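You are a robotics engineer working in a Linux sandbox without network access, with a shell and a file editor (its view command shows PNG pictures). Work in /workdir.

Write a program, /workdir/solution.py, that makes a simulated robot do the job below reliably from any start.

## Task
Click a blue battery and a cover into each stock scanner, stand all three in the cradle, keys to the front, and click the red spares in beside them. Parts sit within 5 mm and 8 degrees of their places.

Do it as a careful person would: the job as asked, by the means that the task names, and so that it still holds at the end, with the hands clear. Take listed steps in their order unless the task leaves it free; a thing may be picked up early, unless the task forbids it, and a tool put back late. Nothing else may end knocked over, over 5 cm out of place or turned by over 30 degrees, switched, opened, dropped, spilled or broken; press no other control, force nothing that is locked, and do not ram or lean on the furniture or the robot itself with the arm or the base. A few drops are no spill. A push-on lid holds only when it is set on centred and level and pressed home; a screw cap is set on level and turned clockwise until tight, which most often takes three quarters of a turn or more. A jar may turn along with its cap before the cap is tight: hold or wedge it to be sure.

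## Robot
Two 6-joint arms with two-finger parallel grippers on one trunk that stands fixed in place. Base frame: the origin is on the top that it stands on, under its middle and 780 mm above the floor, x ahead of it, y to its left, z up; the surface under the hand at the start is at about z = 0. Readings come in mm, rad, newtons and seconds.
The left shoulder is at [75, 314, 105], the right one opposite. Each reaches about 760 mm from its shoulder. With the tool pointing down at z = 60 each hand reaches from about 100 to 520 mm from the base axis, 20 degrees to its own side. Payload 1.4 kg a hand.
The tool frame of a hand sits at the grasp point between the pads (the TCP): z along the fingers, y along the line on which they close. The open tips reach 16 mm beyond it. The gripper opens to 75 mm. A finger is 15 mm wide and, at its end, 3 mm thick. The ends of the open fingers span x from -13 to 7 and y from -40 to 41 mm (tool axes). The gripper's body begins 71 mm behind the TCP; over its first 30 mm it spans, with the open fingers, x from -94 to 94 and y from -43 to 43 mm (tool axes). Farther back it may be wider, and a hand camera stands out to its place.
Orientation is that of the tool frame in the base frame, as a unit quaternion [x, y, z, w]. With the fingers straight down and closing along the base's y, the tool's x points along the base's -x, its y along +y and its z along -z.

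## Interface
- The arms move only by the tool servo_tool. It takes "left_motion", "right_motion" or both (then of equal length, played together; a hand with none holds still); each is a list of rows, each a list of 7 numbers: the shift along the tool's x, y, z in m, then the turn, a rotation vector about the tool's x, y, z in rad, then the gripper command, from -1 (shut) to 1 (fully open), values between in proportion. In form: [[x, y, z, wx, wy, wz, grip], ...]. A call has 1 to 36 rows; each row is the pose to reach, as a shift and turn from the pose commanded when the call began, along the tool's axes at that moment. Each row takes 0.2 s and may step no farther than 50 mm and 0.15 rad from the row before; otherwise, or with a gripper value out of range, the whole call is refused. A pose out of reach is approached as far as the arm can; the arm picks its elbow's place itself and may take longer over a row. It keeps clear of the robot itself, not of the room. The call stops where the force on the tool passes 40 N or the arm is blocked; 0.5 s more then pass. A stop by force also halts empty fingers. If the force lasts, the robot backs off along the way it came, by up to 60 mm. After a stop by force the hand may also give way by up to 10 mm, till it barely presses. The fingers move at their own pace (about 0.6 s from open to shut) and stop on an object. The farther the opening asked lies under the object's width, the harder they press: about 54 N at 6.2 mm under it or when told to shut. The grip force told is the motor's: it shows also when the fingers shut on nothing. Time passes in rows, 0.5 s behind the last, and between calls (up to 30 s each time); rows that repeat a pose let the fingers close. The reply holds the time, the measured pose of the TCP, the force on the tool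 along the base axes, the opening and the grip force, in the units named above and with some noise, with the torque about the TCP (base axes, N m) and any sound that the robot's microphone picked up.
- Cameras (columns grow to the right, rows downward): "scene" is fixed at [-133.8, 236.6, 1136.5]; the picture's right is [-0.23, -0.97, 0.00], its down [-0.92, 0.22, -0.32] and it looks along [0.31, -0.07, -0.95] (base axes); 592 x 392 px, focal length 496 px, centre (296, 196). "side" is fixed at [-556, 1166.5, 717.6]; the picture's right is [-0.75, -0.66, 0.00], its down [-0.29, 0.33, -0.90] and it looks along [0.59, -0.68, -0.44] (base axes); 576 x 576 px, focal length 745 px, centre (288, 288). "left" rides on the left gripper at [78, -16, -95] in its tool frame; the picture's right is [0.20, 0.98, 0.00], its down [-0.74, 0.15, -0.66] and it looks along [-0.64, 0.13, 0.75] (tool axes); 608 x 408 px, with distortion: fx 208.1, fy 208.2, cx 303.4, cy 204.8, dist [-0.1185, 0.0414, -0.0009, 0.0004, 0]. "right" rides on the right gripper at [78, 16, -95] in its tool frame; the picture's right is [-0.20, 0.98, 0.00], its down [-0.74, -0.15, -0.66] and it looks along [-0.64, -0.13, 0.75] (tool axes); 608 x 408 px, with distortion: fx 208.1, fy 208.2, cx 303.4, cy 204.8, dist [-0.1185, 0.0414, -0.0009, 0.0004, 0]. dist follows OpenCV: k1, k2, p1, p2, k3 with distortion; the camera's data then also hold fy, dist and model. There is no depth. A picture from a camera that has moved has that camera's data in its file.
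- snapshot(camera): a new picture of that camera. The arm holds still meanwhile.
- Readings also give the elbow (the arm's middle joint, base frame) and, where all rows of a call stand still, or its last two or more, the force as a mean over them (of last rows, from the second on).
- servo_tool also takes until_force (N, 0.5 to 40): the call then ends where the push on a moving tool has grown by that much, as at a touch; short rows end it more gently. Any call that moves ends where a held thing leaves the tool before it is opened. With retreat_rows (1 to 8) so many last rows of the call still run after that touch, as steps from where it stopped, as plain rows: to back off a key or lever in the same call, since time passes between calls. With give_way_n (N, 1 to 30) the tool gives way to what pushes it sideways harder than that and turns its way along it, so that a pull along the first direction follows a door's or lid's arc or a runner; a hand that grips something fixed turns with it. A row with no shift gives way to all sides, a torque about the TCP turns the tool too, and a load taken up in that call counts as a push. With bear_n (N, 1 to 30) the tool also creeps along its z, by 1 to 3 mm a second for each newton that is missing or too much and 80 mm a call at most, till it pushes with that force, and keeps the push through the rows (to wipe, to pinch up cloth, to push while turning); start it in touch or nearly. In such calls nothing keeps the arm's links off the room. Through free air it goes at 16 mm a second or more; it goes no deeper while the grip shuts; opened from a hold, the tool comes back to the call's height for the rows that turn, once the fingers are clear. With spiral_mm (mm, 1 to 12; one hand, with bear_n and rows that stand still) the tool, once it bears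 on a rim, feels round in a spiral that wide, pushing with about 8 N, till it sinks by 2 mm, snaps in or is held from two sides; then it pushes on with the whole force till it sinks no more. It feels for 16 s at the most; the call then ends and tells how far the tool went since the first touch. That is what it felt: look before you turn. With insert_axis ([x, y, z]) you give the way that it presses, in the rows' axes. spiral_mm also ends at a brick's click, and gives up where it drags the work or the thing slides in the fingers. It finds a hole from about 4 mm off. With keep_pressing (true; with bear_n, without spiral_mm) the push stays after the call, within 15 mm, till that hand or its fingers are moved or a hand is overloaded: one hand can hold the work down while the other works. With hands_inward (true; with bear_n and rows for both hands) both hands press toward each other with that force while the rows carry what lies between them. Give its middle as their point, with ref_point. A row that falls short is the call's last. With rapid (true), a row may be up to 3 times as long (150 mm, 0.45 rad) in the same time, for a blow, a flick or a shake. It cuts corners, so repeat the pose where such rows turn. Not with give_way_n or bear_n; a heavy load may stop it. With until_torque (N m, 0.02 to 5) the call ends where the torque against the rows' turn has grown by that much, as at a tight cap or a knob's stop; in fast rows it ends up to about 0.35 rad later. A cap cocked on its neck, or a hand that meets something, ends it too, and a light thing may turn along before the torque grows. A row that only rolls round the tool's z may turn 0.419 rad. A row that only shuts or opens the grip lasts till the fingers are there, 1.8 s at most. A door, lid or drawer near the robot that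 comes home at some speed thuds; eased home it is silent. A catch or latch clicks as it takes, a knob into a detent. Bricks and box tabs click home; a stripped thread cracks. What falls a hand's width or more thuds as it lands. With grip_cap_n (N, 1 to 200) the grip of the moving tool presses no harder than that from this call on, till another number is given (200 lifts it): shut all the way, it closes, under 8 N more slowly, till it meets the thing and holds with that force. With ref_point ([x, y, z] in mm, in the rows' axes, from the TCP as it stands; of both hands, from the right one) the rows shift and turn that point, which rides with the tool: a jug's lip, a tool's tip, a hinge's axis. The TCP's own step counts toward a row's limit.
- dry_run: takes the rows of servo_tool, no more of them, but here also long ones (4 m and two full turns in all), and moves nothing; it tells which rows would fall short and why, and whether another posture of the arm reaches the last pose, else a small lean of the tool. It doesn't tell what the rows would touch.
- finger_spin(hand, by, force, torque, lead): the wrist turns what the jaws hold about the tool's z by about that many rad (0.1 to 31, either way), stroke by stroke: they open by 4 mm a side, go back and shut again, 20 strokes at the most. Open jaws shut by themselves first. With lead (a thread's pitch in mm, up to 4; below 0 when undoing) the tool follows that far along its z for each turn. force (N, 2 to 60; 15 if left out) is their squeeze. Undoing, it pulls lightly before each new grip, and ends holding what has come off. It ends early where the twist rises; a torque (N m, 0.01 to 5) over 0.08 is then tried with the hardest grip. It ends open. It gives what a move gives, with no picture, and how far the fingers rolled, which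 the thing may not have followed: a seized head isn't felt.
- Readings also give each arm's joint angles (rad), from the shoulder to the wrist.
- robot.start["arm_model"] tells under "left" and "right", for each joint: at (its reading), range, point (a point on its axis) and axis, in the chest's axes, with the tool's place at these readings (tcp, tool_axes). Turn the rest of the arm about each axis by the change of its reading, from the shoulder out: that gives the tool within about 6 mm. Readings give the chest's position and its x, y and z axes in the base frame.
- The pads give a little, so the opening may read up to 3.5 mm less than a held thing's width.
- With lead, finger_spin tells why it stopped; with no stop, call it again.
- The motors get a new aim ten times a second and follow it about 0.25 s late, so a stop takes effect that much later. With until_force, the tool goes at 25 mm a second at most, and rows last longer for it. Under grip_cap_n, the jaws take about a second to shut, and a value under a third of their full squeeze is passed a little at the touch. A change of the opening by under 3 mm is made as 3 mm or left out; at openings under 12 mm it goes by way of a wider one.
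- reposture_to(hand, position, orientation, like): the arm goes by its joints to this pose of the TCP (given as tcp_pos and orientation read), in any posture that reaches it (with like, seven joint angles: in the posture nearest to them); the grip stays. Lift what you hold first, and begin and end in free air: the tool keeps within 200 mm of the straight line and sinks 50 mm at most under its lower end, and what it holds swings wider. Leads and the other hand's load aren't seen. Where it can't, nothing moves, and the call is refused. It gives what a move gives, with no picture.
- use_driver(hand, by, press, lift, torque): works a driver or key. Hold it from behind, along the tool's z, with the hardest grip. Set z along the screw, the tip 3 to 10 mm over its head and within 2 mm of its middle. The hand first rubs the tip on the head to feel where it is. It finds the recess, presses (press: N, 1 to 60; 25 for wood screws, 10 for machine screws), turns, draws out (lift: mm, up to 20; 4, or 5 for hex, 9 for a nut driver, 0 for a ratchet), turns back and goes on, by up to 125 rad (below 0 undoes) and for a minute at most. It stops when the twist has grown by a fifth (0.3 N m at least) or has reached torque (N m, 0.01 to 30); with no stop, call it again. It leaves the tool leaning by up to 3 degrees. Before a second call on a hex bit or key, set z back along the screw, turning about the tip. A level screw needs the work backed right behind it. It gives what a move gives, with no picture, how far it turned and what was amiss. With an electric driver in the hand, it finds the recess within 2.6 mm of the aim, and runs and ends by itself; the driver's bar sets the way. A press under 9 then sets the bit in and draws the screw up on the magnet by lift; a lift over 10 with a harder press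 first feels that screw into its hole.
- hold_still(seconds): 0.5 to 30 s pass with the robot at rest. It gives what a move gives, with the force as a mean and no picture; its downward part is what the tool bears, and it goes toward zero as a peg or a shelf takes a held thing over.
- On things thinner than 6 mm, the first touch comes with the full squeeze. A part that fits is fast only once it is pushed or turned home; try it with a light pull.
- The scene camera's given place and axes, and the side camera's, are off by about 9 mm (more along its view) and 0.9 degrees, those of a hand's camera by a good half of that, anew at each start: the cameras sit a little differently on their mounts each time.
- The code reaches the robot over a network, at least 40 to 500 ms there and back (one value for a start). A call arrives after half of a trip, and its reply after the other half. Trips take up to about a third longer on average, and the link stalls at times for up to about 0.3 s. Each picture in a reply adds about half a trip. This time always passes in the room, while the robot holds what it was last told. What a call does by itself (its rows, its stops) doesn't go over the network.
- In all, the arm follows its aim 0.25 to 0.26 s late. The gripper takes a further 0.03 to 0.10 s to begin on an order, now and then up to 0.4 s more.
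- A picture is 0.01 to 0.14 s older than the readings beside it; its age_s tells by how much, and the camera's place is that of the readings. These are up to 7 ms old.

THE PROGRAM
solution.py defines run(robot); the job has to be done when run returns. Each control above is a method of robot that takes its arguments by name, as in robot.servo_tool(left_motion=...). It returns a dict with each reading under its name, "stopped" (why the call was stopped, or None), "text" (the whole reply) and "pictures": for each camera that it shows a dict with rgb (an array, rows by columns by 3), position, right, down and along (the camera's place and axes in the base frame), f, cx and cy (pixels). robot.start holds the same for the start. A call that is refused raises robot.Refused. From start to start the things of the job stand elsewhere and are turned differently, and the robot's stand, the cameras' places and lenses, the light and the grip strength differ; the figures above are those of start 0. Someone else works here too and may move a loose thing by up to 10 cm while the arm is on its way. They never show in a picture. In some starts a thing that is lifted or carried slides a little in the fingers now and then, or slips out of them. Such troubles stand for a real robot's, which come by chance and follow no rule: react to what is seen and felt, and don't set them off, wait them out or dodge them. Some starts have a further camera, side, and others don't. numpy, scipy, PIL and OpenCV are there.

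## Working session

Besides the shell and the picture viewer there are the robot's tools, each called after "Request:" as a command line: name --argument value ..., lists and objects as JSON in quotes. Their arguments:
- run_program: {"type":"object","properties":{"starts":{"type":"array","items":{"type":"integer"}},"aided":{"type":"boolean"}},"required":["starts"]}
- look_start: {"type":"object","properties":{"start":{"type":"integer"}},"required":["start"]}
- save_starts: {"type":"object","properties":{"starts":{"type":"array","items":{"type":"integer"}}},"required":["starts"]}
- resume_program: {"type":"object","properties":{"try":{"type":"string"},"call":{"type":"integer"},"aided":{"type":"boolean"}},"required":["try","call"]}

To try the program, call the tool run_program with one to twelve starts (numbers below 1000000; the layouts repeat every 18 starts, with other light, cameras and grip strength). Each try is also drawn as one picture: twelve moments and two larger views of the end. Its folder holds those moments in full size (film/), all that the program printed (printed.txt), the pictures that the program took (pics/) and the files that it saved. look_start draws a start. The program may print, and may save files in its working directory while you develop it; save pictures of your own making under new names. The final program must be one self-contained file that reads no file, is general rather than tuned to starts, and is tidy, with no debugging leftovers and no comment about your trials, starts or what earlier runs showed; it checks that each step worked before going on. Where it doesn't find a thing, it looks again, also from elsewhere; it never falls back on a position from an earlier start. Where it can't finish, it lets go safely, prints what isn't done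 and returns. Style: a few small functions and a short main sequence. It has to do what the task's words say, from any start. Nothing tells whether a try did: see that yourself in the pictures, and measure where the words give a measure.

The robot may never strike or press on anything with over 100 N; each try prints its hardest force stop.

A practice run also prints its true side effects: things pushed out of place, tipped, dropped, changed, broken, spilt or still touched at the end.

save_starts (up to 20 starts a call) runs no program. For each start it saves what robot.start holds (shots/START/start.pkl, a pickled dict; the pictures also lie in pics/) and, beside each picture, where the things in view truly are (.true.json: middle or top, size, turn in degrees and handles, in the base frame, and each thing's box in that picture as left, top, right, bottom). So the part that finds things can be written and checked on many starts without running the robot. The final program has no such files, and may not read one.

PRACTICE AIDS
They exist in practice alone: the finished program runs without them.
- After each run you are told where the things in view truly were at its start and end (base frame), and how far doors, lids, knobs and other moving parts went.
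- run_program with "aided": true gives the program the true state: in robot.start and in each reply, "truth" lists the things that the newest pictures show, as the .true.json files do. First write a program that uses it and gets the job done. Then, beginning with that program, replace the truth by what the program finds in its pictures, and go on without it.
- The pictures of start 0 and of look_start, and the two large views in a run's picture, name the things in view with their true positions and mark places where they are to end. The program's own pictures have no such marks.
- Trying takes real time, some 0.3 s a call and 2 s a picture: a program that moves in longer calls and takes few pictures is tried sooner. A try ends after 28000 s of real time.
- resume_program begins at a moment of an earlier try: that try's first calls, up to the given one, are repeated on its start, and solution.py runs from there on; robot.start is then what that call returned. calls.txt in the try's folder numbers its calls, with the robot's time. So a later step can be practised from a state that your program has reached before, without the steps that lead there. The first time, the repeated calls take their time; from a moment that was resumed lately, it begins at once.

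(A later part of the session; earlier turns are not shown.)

```bash
cd /workdir/dev; cat src/p2.py
```

```text
# ---------------------------------------------------------------- what the parts look like

LIGHT, YELLOW, BLUE, RED, WHITE, STEEL = np.array(
    [(2, 2, 2), (3, 3, -6), (-3, -3, 6), (6, -3, -3), (0, 6, 0), (0, -9, 9)]) / 6
WALL = 3.6
EDGE = np.dtype([("point", float, 3), ("along", float, 3), ("face", float, 3), ("side", float, 3),
                 ("colour", float, 3), ("outline", bool), ("radius", float), ("room", float)])


def edge(a, b, count, face, side, colour, outline=False, radius=0, room=99):
    """Points from a to b where the colour falls off toward side; room is the way to its like."""
    a, b = np.array(a, float), np.array(b, float)
    return [(a + (b - a) * (k + .5) / count, unit(b - a), face, side, colour, outline, radius, room)
            for k in range(count)]


def patch(middle, size, counts, colour, room):
    """The borders of a rectangle on an upward face."""
    found = []
    for (along, across), count, sign in (
            (*pair, sign) for pair in zip(((X, Y), (Y, X)), counts) for sign in (-1, 1)):
        centre = middle + sign * across * (across[:2] @ size) / 2
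        half = along * max((along[:2] @ size) / 2 - 1.5, .4)
        found += edge(centre - half, centre + half, count, Z, sign * across, colour, room=room)
    return found


def block(middle, size, counts, colour, radius=0, room=99):
    """The edges of a block, each of which counts where it lies on the block's outline."""
    half, found = np.array(size) / 2 - radius, []
    for (along, a, b), count in zip(((X, Y, Z), (Y, Z, X), (Z, X, Y)), counts):
        for face, side in itertools.product((a, -a), (b, -b)):
            centre, reach = middle + (face + side) * half, along * (along @ half - 2)
            found += edge(centre - reach, centre + reach, count, face, side, colour,
                          True, radius, room)
    return found


def well(floor):
    """The low black wall round a battery's seat."""
    found = []
    for sign in (-1, 1):
        for place, size, counts in ((19 * Y, (57.3, 2.8, WALL), (14, 0, 0)),
                                    (30.05 * X, (2.8, 35.2, WALL), (0, 9, 0))):
            found += block(floor + sign * place + WALL / 2 * Z, size, counts, -LIGHT, room=3)
    return found


def battery_edges(seat, colour, height):
    return (patch(seat + height * Z, (44.35, 26.3), (12, 8), WHITE, 3)
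            + block(seat + height / 2 * Z, (55, 33.3, height), (12, 8, 2), colour))


def filled_well(floor, colour, height):
    return (battery_edges(floor + WALL * Z, colour, height - WALL)
            + block(floor + WALL / 2 * Z, (62.9, 40.8, WALL), (12, 8, 0), -LIGHT, room=3))


def cover_edges(seat, way):
    """A cover's stripes lie a little off its middle, toward one end or the other."""
    top = seat + (way / 2, 0, 18)
    stripes = [patch(top + 4.02 * k * X, (1.9, 28.2), (0, 3), LIGHT, 1.6) for k in range(-3, 4)]
    ends = [patch(top + 4.02 * k * X, (1.9, 28.2), (1, 0), LIGHT, 4) for k in range(-3, 4)]
    return (sum(stripes + ends, patch(top, (26, 28.2), (0, 7), LIGHT, 2.5))
            + block(seat + 9 * Z, (68.9, 47.4, 18), (14, 10, 2), -LIGHT))


def cradle_edges(*spares):
    """spares are the numbers of the bays that are filled."""
    found = block(6 * Z, (100, 364, 12), (12, 40, 0), STEEL)
    for rim in POCKETS:
        found += patch(rim, (33.9, 68), (7, 12), LIGHT, 3) + patch(rim, (27.2, 61.3), (7, 12), -LIGHT, 3)
    for k, bay in enumerate(BAYS):
        contacts = [patch(bay + y * Y, (8, 3), (2, 1), YELLOW, 2) for y in (-5, 0, 5)]
        found += filled_well(bay, RED, 19) if k in spares else sum(contacts, well(bay))
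    return found


def card_edges():
    """The instruction card leans back; its origin is the middle of its front foot."""
    back, _, up = pose(turn=CARD_LEAN * Y)[:3, :3].T
    sides = [edge(s * 210 * Y + 3 * up, s * 210 * Y + 90 * up, 15, -back, s * Y, Z) for s in (-1, 1)]
    return sum(sides, edge(-205 * Y, 205 * Y, 30, -back, -up, Z))


class Kind:
    """A sort of part: its size, its sets of edges and the turns in which it is looked for."""

    def __init__(self, name, size, yaws, *looks, frame=np.eye(4)):
        self.name, self.size, self.yaws = name, np.array(size, float), yaws
        self.looks = [np.array(edges, EDGE) for edges in looks]
        low, high = self.size * (-.5, -.5, 0), self.size * (.5, .5, 1)
        self.hull = np.vstack([corners(low * (k, 1, 1), high * (k, 1, 1)) for k in (1, 1 / 3)])
        self.solid = box(frame, low, high)

    def alike(self, T):
        """The poses in which it looks and fits as it does at T."""
        return [T, T @ flat(0 * Z, 180)] if self.yaws is HALF_TURN else [T]


SEAT = np.array([-11.7, 0, 20.5])
BAYS = [np.array([0, y, 12.2]) for y in (-89, -151)]
POCKETS = [np.array([.5, y, 44]) for y in (134.8, 59.6, -15.5)]
CARD_LEAN = 30 * DEG
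BODY = block(10.25 * Z, (149.55, 53.5, 20.5), (30, 12, 2), YELLOW, 4)

HALF_TURN, FULL_TURN, SQUARE = range(0, 180, 10), range(0, 360, 5), range(-20, 21, 2)

BATTERY = Kind("blue battery", (56, 34, 14), HALF_TURN, battery_edges(0 * Z, BLUE, 14))
SPARE = Kind("red spare", (56, 34, 19), HALF_TURN, battery_edges(0 * Z, RED, 19))
COVER = Kind("cover", (70, 48, 18), HALF_TURN, *(cover_edges(0 * Z, way) for way in (1, -1)))
EMPTY = Kind("empty scanner", (150, 54, 24), FULL_TURN, BODY + well(SEAT))
LOADED = Kind("scanner with battery", (150, 54, 35), FULL_TURN, BODY + filled_well(SEAT, BLUE, 14))
CLOSED = Kind("scanner with cover", (150, 54, 39), FULL_TURN,
              *(BODY + cover_edges(SEAT, way) for way in (1, -1)))
UPRIGHT = Kind("upright scanner", (150, 54, 39), FULL_TURN, BODY)
CRADLE = Kind("cradle", (100, 364, 44), SQUARE, cradle_edges())
CARD = Kind("card", (170, 432, 310), SQUARE, card_edges(),
            frame=pose(turn=CARD_LEAN * Y) @ pose(80 * X))


def finger_edges(width):
    found, facing = [], np.array([.6, 0, -.8])
    for s in (-1, 1):
        for a, b, count, side in (((-17.5, 0, 5), (-44.9, 0, -35), 14, (-.3, -s, .3)),
                                  ((5, 3, 8), (5.9, 5.6, -10), 6, s * Y),
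                                  ((5.9, 8.2, -18), (5.9, 18.1, -42), 10, s * Y),
                                  ((5, .5, 14), (5, 1.5, 14), 2, X + Z)):
            ends = (np.array([a, b]) + Y * width / 2) * (1, s, 1)
            found += edge(*ends, count, facing, side, -LIGHT)
    return np.array(found, EDGE)


def gripper_solids(width):
    """Corner points of convex pieces that make up the fingers and the gripper's body."""
    sections = [(16, -13, 7, 3), (-15, -32, 7, 8), (-38, -48, 7, 18), (-60, -88, 7, 30)]
    rings = [corners((back, 0, z), (front, thick, z)) + Y * width / 2
             for z, back, front, thick in sections]
    fingers = [np.vstack(pair) * (1, s, 1) for s in (-1, 1) for pair in zip(rings, rings[1:])]
    return fingers + [corners((-95, -70, -100), (7, 70, -58))]


# ---------------------------------------------------------------- pictures

class View:
    """A picture of a hand camera. Poses here are in the camera's frame."""

    def __init__(self, picture):
        self.lens = {key: picture[key] for key in ("f", "fy", "cx", "cy", "dist")}
        self.image = cv2.GaussianBlur(np.float32(picture["rgb"]), (5, 5), .6)
        self.hidden = np.zeros(self.image.shape[:2], np.float32)

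    def project(self, points):
        x, y = np.moveaxis(points[..., :2] / np.maximum(points[..., 2:], 1), -1, 0)
        k1, k2, p1, p2, k3 = self.lens["dist"]
        r = np.minimum(x * x + y * y, 25)
        bulge = 1 + r * (k1 + r * (k2 + r * k3))
        u = x * bulge + 2 * p1 * x * y + p2 * (r + 2 * x * x)
        v = y * bulge + 2 * p2 * x * y + p1 * (r + 2 * y * y)
        return np.stack([self.lens["f"] * u + self.lens["cx"],
                         self.lens["fy"] * v + self.lens["cy"]], -1)

    def hide(self, points):
        """Leave out the pixels that a convex solid covers."""
        outline = cv2.convexHull(np.int32(np.clip(self.project(points), -2000, 2000)))
        cv2.fillConvexPoly(self.hidden, outline, 1)
        cv2.polylines(self.hidden, [outline], True, 1, 5)

    def sample(self, pixels):
        """Colours at a grid of pixels, and whether each can be seen."""
        pixels = np.float32(np.clip(pixels, -9, 2000))
        hidden = cv2.remap(self.hidden, pixels, None, cv2.INTER_LINEAR, borderValue=1)
        return cv2.remap(self.image, pixels, None, cv2.INTER_CUBIC), hidden < .1

    def lay_out(self, edges, T):
        """The edges that face the camera: their pixels, normals, scales and pose derivatives."""
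        points = apply(T, edges["point"])
        along, face, side = (edges[key] @ T[:3, :3].T for key in ("along", "face", "side"))
        front, flank = (face * points).sum(1) < 0, (side * points).sum(1) < 0
        out = unit(np.cross(along, points))
        out *= np.sign((out * (side + face * edges["outline"][:, None])).sum(1))[:, None]
        points += out * edges["radius"][:, None]
        pixels = self.project(points)
        slopes = np.stack([self.project(points + .01 * e) - pixels for e in (X, Y, Z)], -1) * 100
        normal = unit(np.einsum("nij,nj->ni", slopes, along))[:, ::-1] * (1, -1)
        slope = np.einsum("ni,nij->nj", normal, slopes)
        sign = np.sign((slope * out).sum(1))[:, None]
        normal, slope = normal * sign, slope * sign
        scale = np.where(edges["outline"], (slope * out).sum(1), np.abs((slope * side).sum(1)))
        seen = (np.where(edges["outline"], front != flank, front) & (points[:, 2] > 20)
                & (edges["room"] * scale > 1.4) & self.sample(pixels[None])[1][0])
        change = np.c_[slope, np.cross(points, slope)] @ adjoint(T)
        return edges[seen], pixels[seen], normal[seen], scale[seen], change[seen]

    def contrast(self, edges, pixels, normal, offsets):
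        """How sharply each edge's colour falls at the offsets along its normal, and how bright."""
        def across(shift):
            line = pixels[:, None] + normal[:, None] * (offsets + shift)[:, None]
            samples = [self.sample(line + k * normal[:, None, ::-1] * (1, -1)) for k in (-1, 0, 1)]
            return np.mean([colour for colour, _ in samples], 0), samples[1][1]
        (inner, seen_inner), (outer, seen_outer) = across(-.5), across(.5)
        fall = np.einsum("nsc,nc->ns", inner - outer, edges["colour"]) * (seen_inner & seen_outer)
        return fall, (inner + outer).mean(2) / 2 + 15

    def snap(self, edges, T, spread, reach):
        """The best of many poses drawn round T, judged by the edges within reach pixels."""
        edges, pixels, normal, _, change = self.lay_out(edges, T)
        if len(edges) < 12:
            return T
        fall, light = self.contrast(edges, pixels, normal, np.arange(-reach, reach + .1, .5))
        strength, best = np.tanh(np.maximum(fall / light - .015, 0) / .06), np.zeros(6)
        for blur, share in ((reach / 3, 1), (reach / 6, .4), (reach / 12, .15)):
            blurred = gaussian_filter1d(maximum_filter1d(strength, int(blur) | 1), blur / 2 + .5)
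            steps = np.vstack([best, best + RANDOM.normal(size=(2500, 6)) * spread * share])
            cells = np.clip(np.rint(2 * (steps @ change.T + reach)), 0, 4 * reach).astype(int)
            best = steps[(blurred[np.arange(len(edges)), cells].mean(1)
                          - .01 * ((steps / spread) ** 2).sum(1)).argmax()]
        return moved(T, best)

    def refine(self, edges, T, prior, spread):
        """Fit a pose to the nearest edges. Returns it, its covariance and the share that match."""
        covariance = np.diag(spread ** 2)
        for reach in (3, 3, 2, 2, 1.5, 1.5):
            seen, pixels, normal, scale, change = self.lay_out(edges, T)
            if len(seen) < 20:
                return T, covariance, 0
            offsets = np.arange(-reach - .25, reach + .3, .25)
            fall, light = self.contrast(seen, pixels, normal, offsets)
            near = np.abs(offsets) <= np.minimum(reach, seen["room"] * scale)[:, None]
            rows, peak = np.arange(len(seen)), np.where(near, fall, -999).argmax(1)
            a, b, c = (fall[rows, peak + k] for k in (-1, 0, 1))
            sharp = (b > .022 * light[rows, peak]) & (b >= a) & (b >= c)
            miss = offsets[peak] + (a - c) / np.minimum(a - 2 * b + c, -1e-6) / 8
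            pull, step = motion(inv(T) @ prior) / spread ** 2, np.zeros(6)
            for _ in range(3):
                weight = sharp / (1 + ((miss - change @ step) * 4 / reach) ** 2) / .5 ** 2
                covariance = inv(change.T @ (weight[:, None] * change) + np.diag(spread ** -2))
                step = covariance @ (change.T @ (weight * miss) + pull)
            T = moved(T, step)
        match, crosswise = sharp & (np.abs(miss - change @ step) < .8), np.abs(seen["along"][:, 1]) > .9
        return T, covariance, min(match[which].sum() / max(which.sum(), least)
                                  for which, least in ((crosswise, 4), (~crosswise, 20)))

    def fit(self, edges, T, spread):
        """Find a part's pose near T; spread tells how far off T may be, in mm and degrees."""
        spread = np.multiply(spread, (1, 1, 1, DEG, DEG, DEG))
        fits = [self.refine(edges, T, T, spread)]
        for reach in (14, 30):
            if fits[-1][2] < .85:
                near = self.snap(edges, self.snap(edges, T, spread, reach), spread / 3, 8)
                fits.append(self.refine(edges, near, T, spread))
        return max(fits, key=lambda fit: fit[2])

    def find(self, kind, T, spread):
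        return max((self.fit(edges, T, spread) for edges in kind.looks), key=lambda fit: fit[2])

    def candidates(self, kind, floor, low, high, count):
        """Likely poses of a kind on the plane floor, within a rectangle of that plane."""
        cell, edges = 2, kind.looks[0]
        edges = edges[(edges["room"] > 2) & (edges["along"][:, 2] < .99)]
        outward = unit((edges["side"] + edges["face"] * edges["outline"][:, None])[:, :2])
        places = edges["point"][:, :2] + outward * edges["radius"][:, None]
        rim = int(norm(places, axis=1).max() / cell) + 2
        grid = np.stack(np.meshgrid(*(np.arange(a - rim * cell, b + rim * cell, cell)
                                      for a, b in zip(low, high)), 0), -1)[:, :, 0]
        rows, columns = np.subtract(grid.shape[:2], 2 * rim)

        @functools.cache
        def slopes(height, colour):
            colours, seen = self.sample(self.project(apply(floor, grid + height * Z)))
            colours = cv2.GaussianBlur(colours, (5, 5), .8)
            fall = -np.stack(np.gradient(colours @ np.float32(colour))[::-1], -1)
            strength = np.tanh(norm(fall, axis=-1) / (colours.mean(2) + 15) / .05)
            return unit(fall), strength, cv2.erode(np.uint8(seen), np.ones((5, 5))) > 0

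        groups = {}
        for one, normal, place in zip(edges, outward, places):
            level = None if one["outline"] else round(one["point"][2] / 12)
            heights, spots = groups.setdefault((level, tuple(one["colour"]), *normal), (set(), set()))
            heights.add(round(one["point"][2] + one["radius"] * (one["face"] + one["side"])[2] / 2)
                        if level is None else 12 * level - 2)
            spots.add(tuple(place))
        scores = np.zeros((len(kind.yaws), rows, columns), np.float32)
        for score, yaw in zip(scores, kind.yaws):
            turn = np.float32(flat(0 * Z, yaw)[:2, :2])
            for (_, colour, *normal), (heights, spots) in groups.items():
                match = np.max([np.where(seen, strength * np.maximum(way @ (turn @ np.float32(normal)), 0) ** 4, .3)
                                for way, strength, seen in (slopes(z, colour) for z in heights)], 0)
                match = cv2.blur(cv2.dilate(match, np.ones((3, 3))), (3, 3))
                for j, i in np.int32(np.rint(np.array(list(spots)) @ turn.T / cell)) + rim:
                    score += match[i:i + rows, j:j + columns]
        best = scores.max(0) / sum(len(spots) for _, spots in groups.values())
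        peaks = np.argwhere((best == maximum_filter(best, 15)) & (best > .55))
        return [floor @ flat(grid[i + rim, j + rim], kind.yaws[scores[:, i, j].argmax()])
                for i, j in sorted(peaks, key=lambda peak: -best[tuple(peak)])[:count]]
```

```bash
cd /workdir/dev; cat src/p3.py
```

```text
# ---------------------------------------------------------------- the map

# Room left for other things round the work, in the cradle's frame: behind, left and right.
MARGINS = [((302, -900, -8), (600, 900, 42)), ((338, -900, -8), (600, 900, 250)),
           ((318, -900, -8), (600, -572, 210)), ((100, 422, -8), (600, 900, 92)),
           ((-40, -900, -8), (50, -575, 72))]


class Part:
    def __init__(self, kind, T):
        self.kind, self.pose, self.share = kind, T, 0
        self.in_hand, self.lost, self.done, self.laid_out = None, False, False, False


class Hand(Arm):
    """An arm with its camera."""

    def __init__(self, robot, side):
        super().__init__(robot, side)
        self.given_mount, self.finger_pictures = self.mount, []

    @property
    def camera(self):
        return self.tool @ self.mount

    @property
    def holding(self):
        span = self.load.kind.size[np.abs(self.load.in_hand[1, :3]).argmax()]
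        return -9 < self.value("width") - span < 4

    def calibrate(self, picture):
        """Find where the camera really sits from the open fingers, seen on many backgrounds."""
        self.finger_pictures.append(picture["rgb"])
        view = View({**picture, "rgb": np.mean(self.finger_pictures, 0)})
        T, _, share = view.fit(finger_edges(75), inv(self.given_mount), (4, 4, 4, .3, .3, .3))
        if share > .7:
            self.mount = inv(T)

    def view(self):
        """A new picture, without the fingers and the load; checks how the load sits."""
        picture = self.robot.snapshot(camera=self.side)["pictures"][self.side]
        width = self.value("width")
        if width > 74.5 and len(self.finger_pictures) < 8:
            self.calibrate(picture)
        view = View(picture)
        for solid in gripper_solids(width):
            view.hide(apply(inv(self.mount), solid))
        if self.load:
            self.check_load(view)
            view.hide(apply(inv(self.mount) @ self.load.in_hand, self.load.kind.hull))
        return view

    def check_load(self, view):
        part = self.load
        if not self.holding:
            raise Trouble(f"the {part.kind.name} is not in the fingers")
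        across = np.abs(part.in_hand[1, :3])
        for doubt in (1, 3):
            spread = np.r_[(3 - across) * doubt, 1.5 + 2.5 * across * doubt]
            seen, _, share = view.find(part.kind, inv(self.mount) @ part.in_hand, spread)
            say('inhand', part.kind.name, '%.2f' % share, six(inv(part.in_hand) @ self.mount @ seen))  # dev
            if share > .55:
                part.in_hand = self.mount @ seen
                return


class Bench:
    """The hands and the parts. A Kalman filter keeps joint errors and part poses in agreement."""

    LYING = [0, 1, 2, 5]

    def __init__(self, robot):
        self.hands = self.left, self.right = Hand(robot, "left"), Hand(robot, "right")
        self.parts, self.pockets, self.bays = [], list(POCKETS), list(BAYS)
        self.doubt = np.diag(np.tile(np.r_[Arm.STEADY_ERROR, Arm.POSTURE_ERROR], 2) ** 2)

    def all(self, *kinds):
        return [part for part in self.parts if part.kind in kinds and part.share and not part.done]

    @property
    def cradle(self):
        return max(self.all(CRADLE), key=lambda part: part.share)

    def slots(self, part):
        return 24 + 4 * self.parts.index(part) + np.arange(4)

    def add(self, kind, T):
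        self.parts.append(Part(kind, T))
        self.doubt = np.pad(self.doubt, (0, 4))
        self.place(self.parts[-1], T)
        return self.parts[-1]

    def place(self, part, T):
        """Start afresh on a part that lies at about T."""
        part.pose, part.in_hand = flat((*T[:2, 3], 6), heading(T[:3, 0])), None
        slots = self.slots(part)
        self.doubt[slots], self.doubt[:, slots] = 0, 0
        self.doubt[slots, slots] = np.array([60, 60, 5, 20 * DEG]) ** 2

    def observe(self, hand, part, seen, covariance):
        """Take in a part's pose in a hand's camera, unless it disagrees with what is known."""
        arm, slots = 12 * self.hands.index(hand) + np.arange(12), self.slots(part)
        if part.kind.yaws is HALF_TURN and (inv(part.pose) @ hand.camera @ seen)[0, 0] < 0:
            seen, signs = seen @ flat(0 * Z, 180), np.array([-1, -1, 1] * 2)
            covariance = covariance * np.outer(signs, signs)
        kept, fresh = np.ones(len(self.doubt)), np.zeros(len(self.doubt))
        kept[arm[6:]] = hand.nearness
        fresh[arm[6:]] = Arm.POSTURE_ERROR ** 2 * (1.02 - hand.nearness ** 2)
        fresh[slots] = np.array([.7, .7, .5, .3 * DEG]) ** 2
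        doubt = self.doubt * np.outer(kept, kept) + np.diag(fresh)
        T, H = hand.camera @ seen, np.zeros((6, len(doubt)))
        H[:, arm] = -np.tile(adjoint(inv(T)) @ hand.jacobian(hand.joints), 2)
        H[self.LYING, slots] = 1
        miss = motion(inv(part.pose) @ T)
        weight = inv(H @ doubt @ H.T + covariance + np.diag([0, 0, 0, .25 * DEG, .25 * DEG, 0]) ** 2)
        say('  obs', part.kind.name, xyzw(part.pose), 'miss', six(inv(part.pose) @ T), 'chi %.0f' % (miss @ weight @ miss), 'dq', hand.offsets / DEG)  # dev
        if miss @ weight @ miss > 40:
            return False
        gain = doubt @ H.T @ weight
        self.doubt, change = doubt - gain @ H @ doubt, gain @ miss
        hand.errors[1] *= hand.nearness
        hand.checked_at = hand.value("joint angles")
        for one, step in zip(self.hands, change[:24].reshape(2, 2, 6)):
            one.errors += step
        for one, step in zip(self.parts, change[24:].reshape(-1, 4)):
            one.pose = one.pose @ flat(step[:3], step[3] / DEG)
        part.lost = False
        return True

    def update(self, hand, part, seen, covariance):
        """Take in a sighting of a part that may have been moved; false unless it lies flat."""
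        if self.observe(hand, part, seen, covariance):
            return True
        self.place(part, hand.camera @ seen)
        return self.observe(hand, part, seen, covariance)

    def view(self, hand):
        view = hand.view()
        for part in self.parts:
            if part.kind is UPRIGHT and part.done:
                view.hide(apply(inv(hand.camera) @ part.pose, part.kind.hull))
        return view

    def spot(self, hand, view, kind, middle, radius):
        """Sightings (pose in the camera, covariance, share) of a kind round middle, best first."""
        low, high = np.subtract(middle[:2], radius), np.add(middle[:2], radius)
        guesses = view.candidates(kind, inv(hand.camera) @ pose(6 * Z), low, high, 6)
        if kind.yaws is FULL_TURN:
            guesses += [T @ flat(0 * Z, 180) for T in guesses]
        fits, found = [view.find(kind, T, (5, 5, 5, 2, 2, 4)) for T in guesses], []
        for fit in sorted(fits, key=lambda fit: -fit[2]):
            if fit[2] > .68 and not any(overlap(kind, fit[0], other[0]) for other in found):
                found.append(fit)
        return found

    def owner(self, kind, T):
        """The known part that lies where a part of this kind was seen, if any."""
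        for part in self.parts:
            if (part.share and not part.lost and part.in_hand is None and part.kind is not CARD
                    and overlap(part.kind, part.pose, T, .7 if part.kind is kind else .5)):
                return part

    def note(self, hand, view, kind, middle, radius):
        """Enter all parts of a kind that a view shows round middle."""
        for seen, covariance, share in self.spot(hand, view, kind, middle, radius):
            T = hand.camera @ seen
            twins = [part for part in self.all(kind) if part.lost or kind.yaws is SQUARE]
            part = self.owner(kind, T) or (twins[0] if twins else self.add(kind, T))
            say(' note', kind.name, '%.2f' % share, xyzw(T))  # dev
            if part.kind is kind and (self.observe(hand, part, seen, covariance) or (
                    (share > part.share or part.lost) and self.update(hand, part, seen, covariance))):
                part.share = max(part.share, share)

    def locate(self, hand, part):
        """Look at a part; it may have been moved."""
        view = self.view(hand)
        seen, covariance, share = view.find(part.kind, inv(hand.camera) @ part.pose,
                                            (6, 6, 5, 1.5, 1.5, 4))
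        say('locate', part.kind.name, '%.2f' % share)  # dev
        if share > .45 and self.observe(hand, part, seen, covariance):
            return
        sightings = [(seen, covariance, share)] * int(share > .75)
        for seen, covariance, _ in sightings or self.spot(hand, view, part.kind, part.pose[:3, 3], 130):
            if (self.owner(part.kind, hand.camera @ seen) in (part, None)
                    and self.update(hand, part, seen, covariance)):
                return
        part.lost = True
        raise Trouble(f"the {part.kind.name} is not where it was")

    def obstacles(self, *but):
        """The top, the mast, the parts, and those margins of the work that no part lies in."""
        boxes = [box(np.eye(4), (-500, -1200, -200), (1200, 1200, 0)),
                 box(np.eye(4), (-80, -55, 0), (30, 55, 900))]
        parts = [part for part in self.parts if part.share and part.in_hand is None]
        if self.all(CRADLE):
            used = np.vstack([apply(p.pose, p.kind.hull) for p in parts if p.kind is not CARD])
            margins = [box(self.cradle.pose, *margin) for margin in MARGINS]
            boxes += [margin for margin in margins if distance(used, [margin]).min() > 6]
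        return boxes + [(part.pose @ part.kind.solid[0], part.kind.solid[1])
                        for part in parts if part not in but]

    def go(self, hand, target, *but):
        hand.travel(target, self.obstacles(*but))

    def look_out(self, hand, target, kinds):
        """Look for parts from a pose, if there is a way to it."""
        try:
            self.go(hand, target)
        except Trouble:
            return
        view, ahead = self.view(hand), target[:3, 2] / -target[2, 2]
        for kind in kinds:
            self.note(hand, view, kind, target[:3, 3] + 160 * ahead, 190)

    def survey(self, hand, wanted, lookouts):
        """Look from one place after another until the wanted numbers of parts are known."""
        for bearing, radius, tilt in lookouts:
            if all(sum(not part.lost for part in self.all(kind)) >= count
                   for kind, count in wanted.items()):
                return
            self.look_out(hand, hand_pose(hand.around(bearing, radius, 150), bearing, tilt), wanted)

    def search(self, hand, part):
        """Look for a lost part from several sides of its last known place."""
        for turn, back in ((0, 40), (50, 60), (-50, 60), (0, 140), (0, -60), (90, 0), (-90, 0)):
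            side = flat((*part.pose[:2, 3], 0), hand.bearing(part.pose[:3, 3]) + turn)
            self.look_out(hand, side @ hand_pose((-back, 0, 150), 0, 10), [part.kind])
            if not part.lost:
                return
        part.share = 0
        raise Trouble(f"the {part.kind.name} cannot be found")


def overlap(kind, a, b, share=.7):
    return np.all(np.abs((inv(a) @ b)[:2, 3]) < share * kind.size[:2])
```

```bash
cd /workdir/dev; cat src/p4.py; cat mk.py; cat src/tail.py
```

```text
# ---------------------------------------------------------------- handling

ENOUGH, PLENTY = 2, 6
SPOTS = [flat((x, -283, 0), -90) for x in (-38, 36, -122)]
HAND_OVER = hand_pose((-25, -260, 122), 90, 65) @ inv(hand_pose((15, 0, 18), 180))
BY_THE_TOP = pose((-58, 0, 10), -Y * 90 * DEG) @ hand_pose(0 * Z, 0, 20)
LOOKOUTS = {"left": [(70, 230, 20), (52, 330, 25), (45, 300, 15), (60, 380, 20), (90, 230, 15),
                     (50, 200, 10)],
            "right": [(35, 260, 10), (15, 400, 20), (15, 300, 10), (25, 180, 0), (25, 380, 10),
                      (5, 380, 10), (45, 200, 10), (0, 230, 5), (60, 280, 10)]}


def grasps(kind):
    """Poses of the hand in a part's frame, each with its opening, the handiest first."""
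    height, shifts, yaws, tilts = {
        BATTERY: (23.5, [0], (0, 180, 90, -90), (0, 10, 20)),
        SPARE: (24, [0], (90, -90, 0, 180), (0, 10, 20, 35, 42)),
        COVER: (20, [0], (0, 180), (0, 10, 20)),
        CLOSED: (18, (15, 30), (180, 0), (0, 10, 20)),
    }.get(kind, (18, (0, -20, 20), (0, 180), (0, 10, 20, 30)))
    return [(hand_pose((shift, 0, height + tilt / 20), yaw, tilt),
             kind.size[0 if yaw % 180 else 1] + 11)
            for tilt, shift, yaw in itertools.product(tilts, shifts, yaws)]


def choose(bench, hand, options, ways, *but):
    """Of (hand pose, opening) options, one with room on and over all places of a way, or None."""
    boxes, best, most = bench.obstacles(*but)[1:], None, ENOUGH
    for option, places in itertools.product(options, ways):
        room = PLENTY
        for height, place in itertools.product((0, 45), places):
            room = min(room, hand.room(pose(height * Z) @ place @ option[0], boxes, option[1]))
            if room < most:
                break
        else:
            best, most = option, room
        if most == PLENTY:
            break
    return best


def approach(bench, hand, part, target, opening):
    """Hover over a pose in a part's frame; false if the part turns out to have been moved."""
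    planned = part.pose
    bench.go(hand, pose(45 * Z) @ part.pose @ target)
    hand.grip(opening)
    for height in (25, 21):
        bench.locate(hand, part)
        if max(gap(planned, part.pose)) > 12:
            return False
        hand.settle(pose(height * Z) @ part.pose @ target)
    return True


def take(bench, hand, part, grasp, opening):
    """Pick a part up; false if it has to be planned anew."""
    if not approach(bench, hand, part, grasp, opening):
        return False
    hand.line(part.pose @ grasp, until_force=12)
    if gap(hand.tool, part.pose @ grasp)[0] > 9:
        hand.line(part.pose @ grasp, until_force=12)
    if gap(hand.tool, part.pose @ grasp)[0] > 9:
        raise Trouble(f"the fingers do not get round the {part.kind.name}")
    hand.settle(part.pose @ grasp)
    say('grasp', part.kind.name, six(grasp), six(inv(part.pose @ grasp) @ hand.tool))  # dev
    part.in_hand, hand.load = inv(hand.tool) @ part.pose, part
    hand.grip(0)
    hand.view()
    hand.shift(35 * Z)
    hand.view()
    return True


def let_go(bench, hand):
    """Open the fingers and lift them clear."""
    part, hand.load = hand.load, None
    bench.place(part, hand.tool @ part.in_hand)
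    hand.grip(min(75, hand.value("width") + 12))
    hand.shift(50 * Z)


def put(bench, hand, place):
    part = hand.load
    bench.go(hand, pose(45 * Z) @ place @ inv(part.in_hand))
    hand.view()
    hand.settle(pose(28 * Z) @ place @ inv(part.in_hand))
    hand.line(pose(-16 * Z) @ place @ inv(part.in_hand), until_force=8)
    say('put', six(inv(place) @ hand.tool @ part.in_hand))  # dev
    let_go(bench, hand)
    bench.locate(hand, part)


def is_free(bench, part, place):
    return distance(apply(place, part.kind.hull), bench.obstacles(part)[1:]).min() > ENOUGH


def pull_out(bench, hand, part):
    """Slide a scanner, by the fingertips on its back, to where the fingers have room for it."""
    for length, slant in itertools.product((-90, 90, -150, 150), (.35, -.35, 0)):
        way = length * np.array([1, slant, 0])
        tips = SEAT + np.sign(way) * (12, 5, 0) + (part.kind is not EMPTY) * (part.kind.size - SEAT) * Z
        touches = [(hand_pose(tips, yaw, tilt) @ pose(turn=X * roll * DEG) @ pose(-16 * Z), 0)
                   for tilt, roll, yaw in itertools.product((0, 15, 30), (0, 15, -15), (0, 180))]
        places = [part.pose @ pose(way * share) for share in (1, .5, 0)]
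        if (all(is_free(bench, part, place) for place in places[:2])
                and choose(bench, hand, grasps(part.kind), [places[:1]], part)
                and (touch := choose(bench, hand, touches, [places], part))):
            break
    else:
        raise Trouble(f"there is no room for the fingers at the {part.kind.name}")
    say('pull', way, six(touch[0]))  # dev
    hand.grip(30)
    if approach(bench, hand, part, touch[0], 30):
        hand.grip(0)
        hand.line(pose(-8 * Z) @ part.pose @ touch[0], until_force=5)
        say('pull touch', six(inv(part.pose) @ hand.tool @ inv(touch[0])))  # dev
        hand.shift(part.pose[:3, :3] @ way, stride=6, bear_n=4)
        say('pull end', six(inv(part.pose) @ hand.tool @ inv(touch[0])))  # dev
        bench.place(part, part.pose @ pose(way))
        hand.shift(60 * Z)
        hand.grip(65)
        bench.locate(hand, part)


def pick(bench, hand, part, goal, *but):
    """Pick a part up so that it can be set at goal; pull it out or turn it first if need be."""
    for _ in range(6):
        if part.lost:
            bench.search(hand, part)
        ways = [(part.pose, place) for place in part.kind.alike(goal)]
        if option := choose(bench, hand, grasps(part.kind), ways, part, *but):
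            if take(bench, hand, part, *option):
                return
        elif choose(bench, hand, grasps(part.kind), [[part.pose]], part):
            turn_round(bench, hand, part, goal)
        else:
            pull_out(bench, hand, part)
    raise Trouble(f"the {part.kind.name} cannot be picked up")


def turn_round(bench, hand, part, goal):
    """Lay a part down in a free place, headed more as it is needed at goal."""
    middles = [(bench.cradle.pose @ spot)[:3, 3] for spot in SPOTS] + [part.pose[:3, 3]]
    for turn, middle in itertools.product((0, 30, -30, 60, -60), middles):
        place = flat(middle, heading(goal[:3, 1]) - 90 + turn)
        if is_free(bench, part, place) and (option := choose(
                bench, hand, grasps(part.kind), [(part.pose, place)], part)):
            if take(bench, hand, part, *option):
                put(bench, hand, place)
            return
    raise Trouble(f"there is no room to turn the {part.kind.name}")


def fetch(bench, hand, kind, goal, *but):
    """Pick up the handiest part of a kind, unless the hand holds one already."""
    def choices():
        return [part for part in bench.all(kind) if not (part.laid_out and kind is EMPTY)]

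    if not hand.load:
        if not choices():
            bench.survey(hand, {kind: len(bench.all(kind)) + 1}, LOOKOUTS[hand.side])
        if not choices():
            raise Trouble(f"no {kind.name} is to be seen")
        part = min(choices(), key=lambda part: (
            not part.lost, norm(part.pose[:2, 3] - (goal if kind is CLOSED else hand.base)[:2, 3])))
        pick(bench, hand, part, goal, *but)
    return hand.load


def lower(bench, hand, host, seat, heights):
    """Bring the load over a seat of host by sight and set it in."""
    def over(height):
        return pose(height * Z) @ host.pose @ seat @ inv(hand.load.in_hand)

    if host.lost:
        bench.search(hand, host)
    for _ in range(3):
        planned = host.pose
        bench.go(hand, over(heights[0]))
        bench.locate(hand, host)
        if max(gap(planned, host.pose)) < 15:
            break
    for height in heights[1:-1]:
        hand.settle(over(height), .6)
        bench.locate(hand, host)
    hand.settle(over(heights[-1]), .6)
    say('over', six(inv(host.pose @ seat) @ hand.tool @ hand.load.in_hand))  # dev
    hand.line(over(-6), until_force=6)
    say('touch', six(inv(host.pose @ seat) @ hand.tool @ hand.load.in_hand))  # dev
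    if (hand.tool - over(0))[2, 3] > 2.5:
        hand.bear(8, 4, spiral_mm=4)
        say('spiral', six(inv(host.pose @ seat) @ hand.tool @ hand.load.in_hand))  # dev
    return (hand.tool - over(0))[2, 3]


def click_in(bench, hand, host, seat):
    """Press the load home on a seat of host and let go; false, with it in hand, if no click."""
    part, clicks, pressed = hand.load, hand.clicks, 6
    seat = max(part.kind.alike(seat), key=lambda seat: hand.room(
        host.pose @ seat @ inv(part.in_hand), bench.obstacles(host)[1:], 60))
    lower(bench, hand, host, seat, (45, 20, 9, 8))
    for force in (14, 22, 30):
        if hand.clicks == clicks:
            hand.bear(pressed := force, 12)
            say('pressed', six(inv(host.pose @ seat) @ hand.tool @ hand.load.in_hand))  # dev
    hand.shift(.45 * pressed * Z)
    print(part.kind.name, part.pose[:2, 3].round(), 'on', bench.parts.index(host), hand.clicks > clicks, pressed)  # dev
    if hand.clicks == clicks:
        hand.shift(45 * Z)
        return False
    let_go(bench, hand)
    part.share = 0
    return True


def park(bench, hand):
    bearing = 65 if hand is bench.left else 10
    bench.go(hand, hand_pose(hand.around(bearing, 230, 150), bearing, 10))


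def recover(bench):
    """After a trouble: note what was dropped and lift the hands clear."""
    for hand in bench.hands:
        if hand.load and not hand.holding:
            hand.load.lost = True
            let_go(bench, hand)
        elif hand.tool[2, 3] < 90:
            hand.shift((90 - hand.tool[2, 3]) * Z)


# ---------------------------------------------------------------- the job

def explore(bench):
    left, right = bench.hands
    bench.survey(left, {EMPTY: 4}, LOOKOUTS["left"][:2])
    bench.survey(left, {CRADLE: 2, CARD: 1}, [(-20, 180, 10), (0, 200, 15)])
    bench.survey(left, {CRADLE: 1, CARD: 1}, [(-40, 200, 10), (20, 180, 10), (-10, 160, 20)])
    if not (bench.all(CRADLE) and bench.all(CARD)):
        raise Trouble("the cradle and the card are not both to be seen")
    bench.survey(left, {EMPTY: 3}, LOOKOUTS["left"][2:])
    bench.survey(right, {CRADLE: 2}, [(66, 380, 25)])
    bench.survey(right, {BATTERY: 3, SPARE: 2, COVER: 3}, LOOKOUTS["right"])
    park(bench, right)
    for part in bench.parts: say('MAP', part.kind.name, xyzw(part.pose), '%.2f' % part.share)  # dev


def lay_out(bench, spot):
    """The left hand brings a scanner to where both hands reach it."""
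    scanner = fetch(bench, bench.left, EMPTY, bench.cradle.pose @ spot)
    put(bench, bench.left, bench.cradle.pose @ spot)
    scanner.laid_out = True


def fit(bench, kind, before, after):
    """The right hand clicks a part into a scanner, trying one scanner after the other."""
    park(bench, bench.left)
    hosts = bench.all(before)
    if not hosts:
        raise Trouble(f"no {before.name} is to be seen")
    fetch(bench, bench.right, kind, hosts[0].pose @ pose(SEAT), hosts[0])
    for host in hosts:
        if click_in(bench, bench.right, host, pose(SEAT)):
            host.kind = after
            return
    raise Trouble(f"the {kind.name} does not click")


def hand_over(bench):
    """The right hand raises a scanner upright; the left takes it by its top, from the keys' side."""
    left, right = bench.hands
    goal = bench.cradle.pose @ HAND_OVER
    park(bench, left)
    scanner = fetch(bench, right, CLOSED, goal)
    bench.go(right, goal @ inv(scanner.in_hand))
    right.view()
    held = right.tool @ scanner.in_hand
    left.grip(75)
    bench.go(left, held @ BY_THE_TOP @ pose(-80 * Z))
    for back, doubt in ((45, 10), (25, 3), (0, 3), (0, 3)):
        seen, _, share = left.view().find(UPRIGHT, inv(left.camera) @ held, np.repeat((doubt, doubt / 3), 3))
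        say('keys %.2f' % share, six(inv(held) @ left.camera @ seen))  # dev
        if share < .6:
            left.line(left.tool @ pose(-60 * Z))
            raise Trouble("the scanner is not seen in the right hand")
        held = left.camera @ seen
        left.settle(held @ BY_THE_TOP @ pose(-back * Z))
    if not 45 < left.grip(0) < 58:
        left.grip(75)
        left.line(left.tool @ pose(-60 * Z))
        raise Trouble("the left hand has missed the scanner")
    scanner.kind, scanner.in_hand = UPRIGHT, inv(left.tool) @ held
    left.load, right.load = scanner, None
    right.grip(75)
    right.line(right.tool @ pose(-50 * Z))
    park(bench, right)


def stand(bench, pocket):
    """Stand a scanner in a pocket of the cradle, keys to the front."""
    left, seat = bench.left, pose(pocket + 43 * Z, Y * 90 * DEG) @ pose(-10.25 * Z)
    if not left.load:
        hand_over(bench)
    scanner = left.load
    left.view()
    if lower(bench, left, bench.cradle, seat, (55, 42, 38)) > 6:
        left.shift(50 * Z)
        raise Trouble("the scanner does not go into its pocket")
    let_go(bench, left)
    scanner.pose, scanner.done = bench.cradle.pose @ seat, True


def add_spare(bench):
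    """The right hand clicks a spare into a free bay of the cradle."""
    park(bench, bench.left)
    fetch(bench, bench.right, SPARE, bench.cradle.pose @ pose(bench.bays[0]), bench.cradle)
    for k, bay in enumerate(bench.bays):
        if click_in(bench, bench.right, bench.cradle, pose(bay)):
            del bench.bays[k]
            return
    raise Trouble("the red spare does not click")


def attempt(bench, step, *details):
    for _ in range(5):
        try:
            say('STEP', step.__name__)  # dev
            step(bench, *details)
            return True
        except Trouble as trouble:
            say('TROUBLE', trouble)  # dev
            print(f"{step.__name__}: {trouble}")
            recover(bench)
    return False


def run(robot):
    bench = Bench(robot)
    steps = ([(explore,)] + [(lay_out, spot) for spot in SPOTS]
             + [(fit, BATTERY, EMPTY, LOADED)] * 3 + [(fit, COVER, LOADED, CLOSED)] * 3
             + [(stand, pocket) for pocket in POCKETS] + [(add_spare,)] * 2)
    bench, steps = resumed(robot, bench, steps)  # dev
    while steps and attempt(bench, *steps[0]):
        steps.pop(0)
        bench.left_to_do = len(steps)  # dev
    print("not done:", [step[0].__name__ for step in steps])
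    for hand in bench.hands:
        park(bench, hand)
import sys,re
def load(parts=('p1','p2','p3','p4')):
    src=''.join(open(f'/workdir/dev/src/{p}.py').read() for p in parts)
    open('/workdir/dev/sol.py','w').write(src+"\ndef say(*a): pass\ndef six(T): return motion(T) * (1, 1, 1, 1 / DEG, 1 / DEG, 1 / DEG)\ndef xyzw(T): return np.r_[T[:3, 3], heading(T[:3, 0])]\n"); return src
if __name__=='__main__':
    src=load(); a=sys.argv[1:]
    if a==['final']: src=''.join(l for l in src.splitlines(True) if not l.rstrip().endswith('# dev'))
    else: src+=open('/workdir/dev/src/tail.py').read()+'RESUME = %r\n'%((a[0]+'*',int(a[1])) if a else None,)
    open('/workdir/solution.py','w').write(src)


# ================= dev instrumentation
import pickle as _pk, time as _tm, traceback as _tb
np.set_printoptions(suppress=True, precision=1, linewidth=220)
_LOG = []; _OUT = open('dev.txt', 'w'); _S = dict(n=0, truth=[], pic=None)
def say(*a):
    print('[%d]' % _S['n'], *a, file=_OUT, flush=True)
class _Proxy:
    def __init__(s, robot):
        s._r = robot; s.start = robot.start; s.Refused = robot.Refused; _S['truth'] = robot.start.get('truth') or []
    def __getattr__(s, name):
        def call(**kw):
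            _checkpoint(); _S['n'] += 1
            r = getattr(s._r, name)(**kw)
            if name == 'snapshot':
                _S['pic'] = (_S['n'], kw['camera'])
                if r.get('truth'): _S['truth'] = r['truth']
                if r.get('heard'): say('   heard in snapshot', r['heard'])
                _LOG.append(dict(n=_S['n'], name=name, kw=kw, truth=r.get('truth'), pic={k: v for k, v in r['pictures'][kw['camera']].items() if k != 'rgb'}))
            else:
                _LOG.append(dict(n=_S['n'], name=name, kw=kw, r={k: v for k, v in r.items() if k not in ('pictures', 'truth')}))
                extra = [l for l in r['text'].split('\n') if not l.startswith(('time_s', 'left_', 'right_', 'chest', 'left joints', 'right joints'))]
                extra = [l.replace('the force on the tool changed by as much as was asked; the commanded pose now lies on the row\'s line, as far along as the tool got', 'TOUCH') for l in extra]
                opts = {k: v for k, v in kw.items() if 'motion' not in k}
                h = 'left' if 'left_motion' in kw else 'right'
                if extra or r.get('stopped') or opts:
                    say('   ', h, 't=%.0f' % r['time_s'], opts, 'p', r[h + '_tcp_pos'], 'F', r[h + '_ft_force'], 'w', r[h + '_width'], '|', ' / '.join(extra)[:400])
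            return r
        return call
def six(T): return motion(T) * (1, 1, 1, 1 / DEG, 1 / DEG, 1 / DEG)
def xyzw(T): return np.r_[T[:3, 3], heading(T[:3, 0])]
def truth(*keys):
    return [(t['name'][-7:], t['centre'], t.get('yaw'), t.get('tilt')) for t in _S['truth'] if any(k in t['name'] for k in keys) and 'cradle' not in t['name']]
_fit = View.fit
def _logged_fit(self, edges, T, spread):
    out = _fit(self, edges, T, spread)
    name, look = next(((k, i) for k, v in globals().items() if isinstance(v, Kind) for i, e in enumerate(v.looks) if e is edges), (None, 0))
    if name or out[2] > 0:
        _LOG.append(dict(n=_S['n'], name='fit', pic=_S['pic'], kind=name, look=look, edges=None if name else edges, T0=T, spread=spread, T=out[0], cov=out[1], share=out[2]))
    return out
View.fit = _logged_fit
_view = Hand.view
def _logged_view(self):
    v = _view(self)
    _LOG.append(dict(n=_S['n'], name='view', side=self.side, tool=self.tool, mount=self.mount, errors=self.errors.copy(), reply={k: x for k, x in self.reply.items() if k not in ('pictures', 'truth')}))
    return v
Hand.view = _logged_view
import copy as _cp, glob as _gl
_STATES = {}; _init = Bench.__init__
def _bench_init(self, robot):
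    _init(self, robot); _S['bench'] = self
Bench.__init__ = _bench_init
def _enc(v, b):
    if isinstance(v, Kind): return ('KIND', next(k for k, x in globals().items() if x is v))
    if isinstance(v, Part): return ('PART', b.parts.index(v)) if v in b.parts else None
    if isinstance(v, Arm): return ('HAND', b.hands.index(v))
    if isinstance(v, list): return [_enc(x, b) for x in v]
    if isinstance(v, np.ndarray): return np.float32(v) if v.size > 999 else v.copy()
    if isinstance(v, dict): return {k: _enc(x, b) for k, x in v.items() if k not in ('pictures', 'truth')}
    return v
def _dec(v, b):
    if isinstance(v, tuple) and len(v) == 2 and isinstance(v[0], str): return {'KIND': globals(), 'PART': b.parts, 'HAND': b.hands}[v[0]][v[1]]
    if isinstance(v, list): return [_dec(x, b) for x in v]
    if isinstance(v, np.ndarray) and v.dtype == np.float32: return np.float64(v)
    return v
def _checkpoint():
    b = _S.get('bench')
    if b is None: return
    skip = ('robot', 'finger_pictures', 'hands', 'parts', 'left', 'right', 'twists', 'limits', 'pivots', 'axes', 'zero', 'home', 'other', 'bench')
    d = lambda o: {k: _enc(v, b) for k, v in vars(o).items() if k not in skip}
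    _STATES[_S['n']] = dict(bench=d(b), hands=[d(h) for h in b.hands], parts=[d(p) for p in b.parts])
def restore(robot, pattern, n):
    L = _pk.load(open(sorted(_gl.glob('/workdir/runs/' + pattern + '/log.pkl'))[-1], 'rb')); st = L['states'][n]
    robot.start = _S['start'] = L['start']; _S['n'] = n
    b = Bench(robot); b.parts += [Part(None, None) for _ in st['parts']]
    for o, d in zip([b, *b.hands, *b.parts], [st['bench'], *st['hands'], *st['parts']]):
        vars(o).update({k: _dec(v, b) for k, v in d.items()})
    for h in b.hands: h.finger_pictures = [None] * 99
    return b
def resumed(robot, bench, steps):
    if not RESUME: return bench, steps
    b = restore(robot, *RESUME)
    return b, steps[-getattr(b, 'left_to_do', len(steps)):]
_main = run
def run(robot):
    t0 = _tm.process_time()
    try:
        _main(_Proxy(robot))
    except BaseException:
        say(_tb.format_exc()); print(_tb.format_exc()[-600:])
    finally:
        say('cpu', _tm.process_time() - t0)
        _checkpoint(); st = dict(_S.get('start') or robot.start)
        st['pictures'] = {k: {a: x for a, x in p.items() if a != 'rgb'} for k, p in st.get('pictures', {}).items()}
        _pk.dump(dict(start=st, log=_LOG, states=_STATES), open('log.pkl', 'wb'))
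```

View /workdir/start0/pics/000_scene.png

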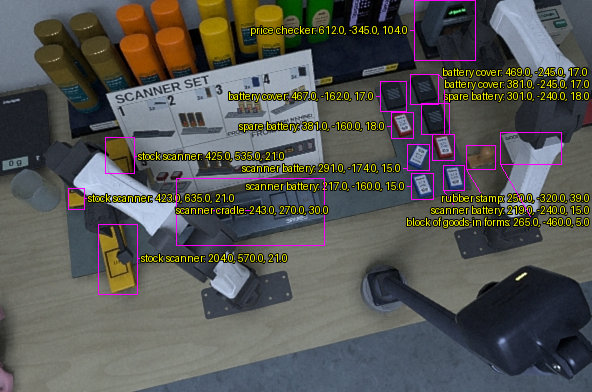

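```bash
cd /workdir; ls runs; ls runs/021_start4; cat dev/t25.py; cat dev/tr.py; cat dev/t31.py; cat dev/dv.py; nproc; free -g
```

```text
002_start1
003_start0
004_start1
004_start2
004_start3
004_start5
005_start3
006_start6
007_start6
008_start6
009_start6
010_start6
011_start6
012_start6
013_start6
014_start6
015_start6
016_start6
017_start6
018_start6
019_start6
020_start6
021_start4
021_start6
calls.txt
dev.txt
film
film.png
log.pkl
pics
printed.txt
solution.py
from dv import *
import sys
L=loadrun(sys.argv[1]); ns=[int(x) for x in sys.argv[2:]]
ims=[]
for n in ns:
    v=getview(L,n); items=[]; best={}
    for e in L['log']:
        if e['name']=='fit' and e['pic'][0]==n and e['kind']:
            k=(e['kind'],tuple(np.round(e['T'][:3,3]/40)))
            if e['share']>best.get(k,{'share':.25})['share']: best[k]=e
    for e in best.values(): items.append((globals()[e['kind']].looks[e['look']],e['T']))
    print(n,[(e['kind'],round(float(e['share']),2)) for e in best.values()])
    ims.append(overlay(v,items,s=1.5,gain=1.4,raw=v.raw.astype(float)))
while len(ims)%2: ims.append(ims[0]*0)
Image.fromarray(np.vstack([np.hstack(ims[i:i+2]) for i in range(0,len(ims),2)])).save('/tmp/a.png')
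# truth at snapshots:  tr.py RUN from to key
from dv import *
import sys
L=loadrun(sys.argv[1]); a,b=map(int,sys.argv[2:4]); last=None
for e in L['log']:
    if e['name']=='snapshot' and a<=e['n']<=b and e['truth']:
        cur=[(t['name'][:2]+t['name'][-3:],*[int(x) for x in t['centre']],t.get('yaw'),t.get('tilt')) for t in e['truth'] if any(k in t['name'] for k in sys.argv[4:])]
        print(e['n'],*[c for c in cur if not last or c not in last]); last=cur
# cradle model variants on logged pictures: relative position of the held spare against the truth
from dv import *
import sol,sys
L=loadrun('021_start4')
def kindof(v): return getattr(sol,v[1])
def prep(n):
    v=getview(L,n); st=L['states'][n]; h=st['hands'][v.side=='right']; C=v.tool@v.mount
    load=st['parts'][h['load'][1]] if h['load'] else None
    if load: v.hide(apply(inv(v.mount)@load['in_hand'],kindof(load['kind']).hull))
    for p in st['parts']:
        if p['kind'][1]=='UPRIGHT' and p['done']: v.hide(apply(inv(C)@p['pose'],UPRIGHT.hull))
    return v,C,load,st
V={n:prep(n) for n in (496,499,504,528,534,540,553,555)}
for wall in (3.6,4.3,5):
  for plate in (0,1):
    sol.WALL=wall; print('wall',wall,'plate',plate)
    for n,(v,C,load,st) in V.items():
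        e=np.array(sol.cradle_edges(*([0] if n>510 else [])),EDGE)
        if not plate: e=e[np.abs(e['colour']-STEEL).sum(1)>.01]
        t=min((t for t in v.truth if 'spare' in t['name']),key=lambda t:-t['centre'][2]); 
        true=np.array(t['centre'])-(243,270,8)
        held=inv(v.mount)@load['in_hand']@pose(9.5*Z)
        cr=next(p for p in L['states'][496]['parts'] if p['kind'][1]=='CRADLE')
        T,cov,share=v.fit(e,inv(C)@cr['pose'],(3,3,3,1,1,1))
        rel=inv(T)@held
        print('  ',n,'%.2f'%share,'err',rel[:3,3]-true,'rot',six(rel)[3:5],t['tilt'],'sd',np.sqrt(np.diag(adjoint(inv(rel))@cov@adjoint(inv(rel)).T))[:3])
import mk; mk.load()
from sol import *
import vis0,pickle,time,types
from vis0 import sheet
np.set_printoptions(suppress=True,precision=2,linewidth=200)
KIND={'stock scanner':EMPTY,'scanner battery':BATTERY,'spare battery':SPARE,'battery cover':COVER,'scanner cradle':CRADLE}
def tp(t): return flat((t['centre'][0],t['centre'][1],t['foot_top_z'][0]),t['yaw']+90)
def overlay(v,items,s=2,gain=1.5,raw=None):
    im=cv2.resize(np.clip((v.image if raw is None else raw)*gain,0,255).astype(np.uint8),None,fx=s,fy=s,interpolation=cv2.INTER_CUBIC)
    h=cv2.resize(v.hidden,None,fx=s,fy=s)>.5; im[h^cv2.erode(h.astype(np.uint8),np.ones((3,3))).astype(bool)]=(255,0,255)
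    for (e,T),col in zip(items,[(0,255,0),(255,60,60),(0,200,255),(255,255,255)]*9):
        for u in (v.lay_out(e,T)[1]+.5)*s-.5: cv2.circle(im,tuple(np.round(u*16).astype(int)),14,col,-1,cv2.LINE_AA,4)
    return im
import glob,json
from PIL import Image
def loadrun(pat):
    d=sorted(glob.glob('/workdir/runs/'+pat))[-1]; L=pickle.load(open(d+'/log.pkl','rb')); L['dir']=d; return L
def getview(L,n):
    e=next(e for e in L['log'] if e['n']==n and e['name']=='snapshot'); cam=e['kw']['camera']
    p=dict(e['pic'],rgb=np.array(Image.open(sorted((f for f in glob.glob(L['dir']+'/pics/*.png') if '/000_' not in f),key=lambda f:int(f.split('/')[-1].split('_')[0]))[snaps(L).index(n)-len(snaps(L))]).convert('RGB')))
    v=View(p); v.raw=p['rgb']; v.truth=e['truth']
    w=next((x for x in L['log'] if x['n']==n and x['name']=='view'),None)
    if w:
        v.tool,v.mount,v.side,v.info=w['tool'],w['mount'],w['side'],w
        for s in gripper_solids(w['reply'][cam+'_width']): v.hide(apply(inv(v.mount),s))
    return v
def snaps(L): return [e['n'] for e in L['log'] if e['name']=='snapshot']
2
               total        used        free      shared  buff/cache   available
Mem:               3           0           3           0           0           3
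Swap:              0           0           0
```

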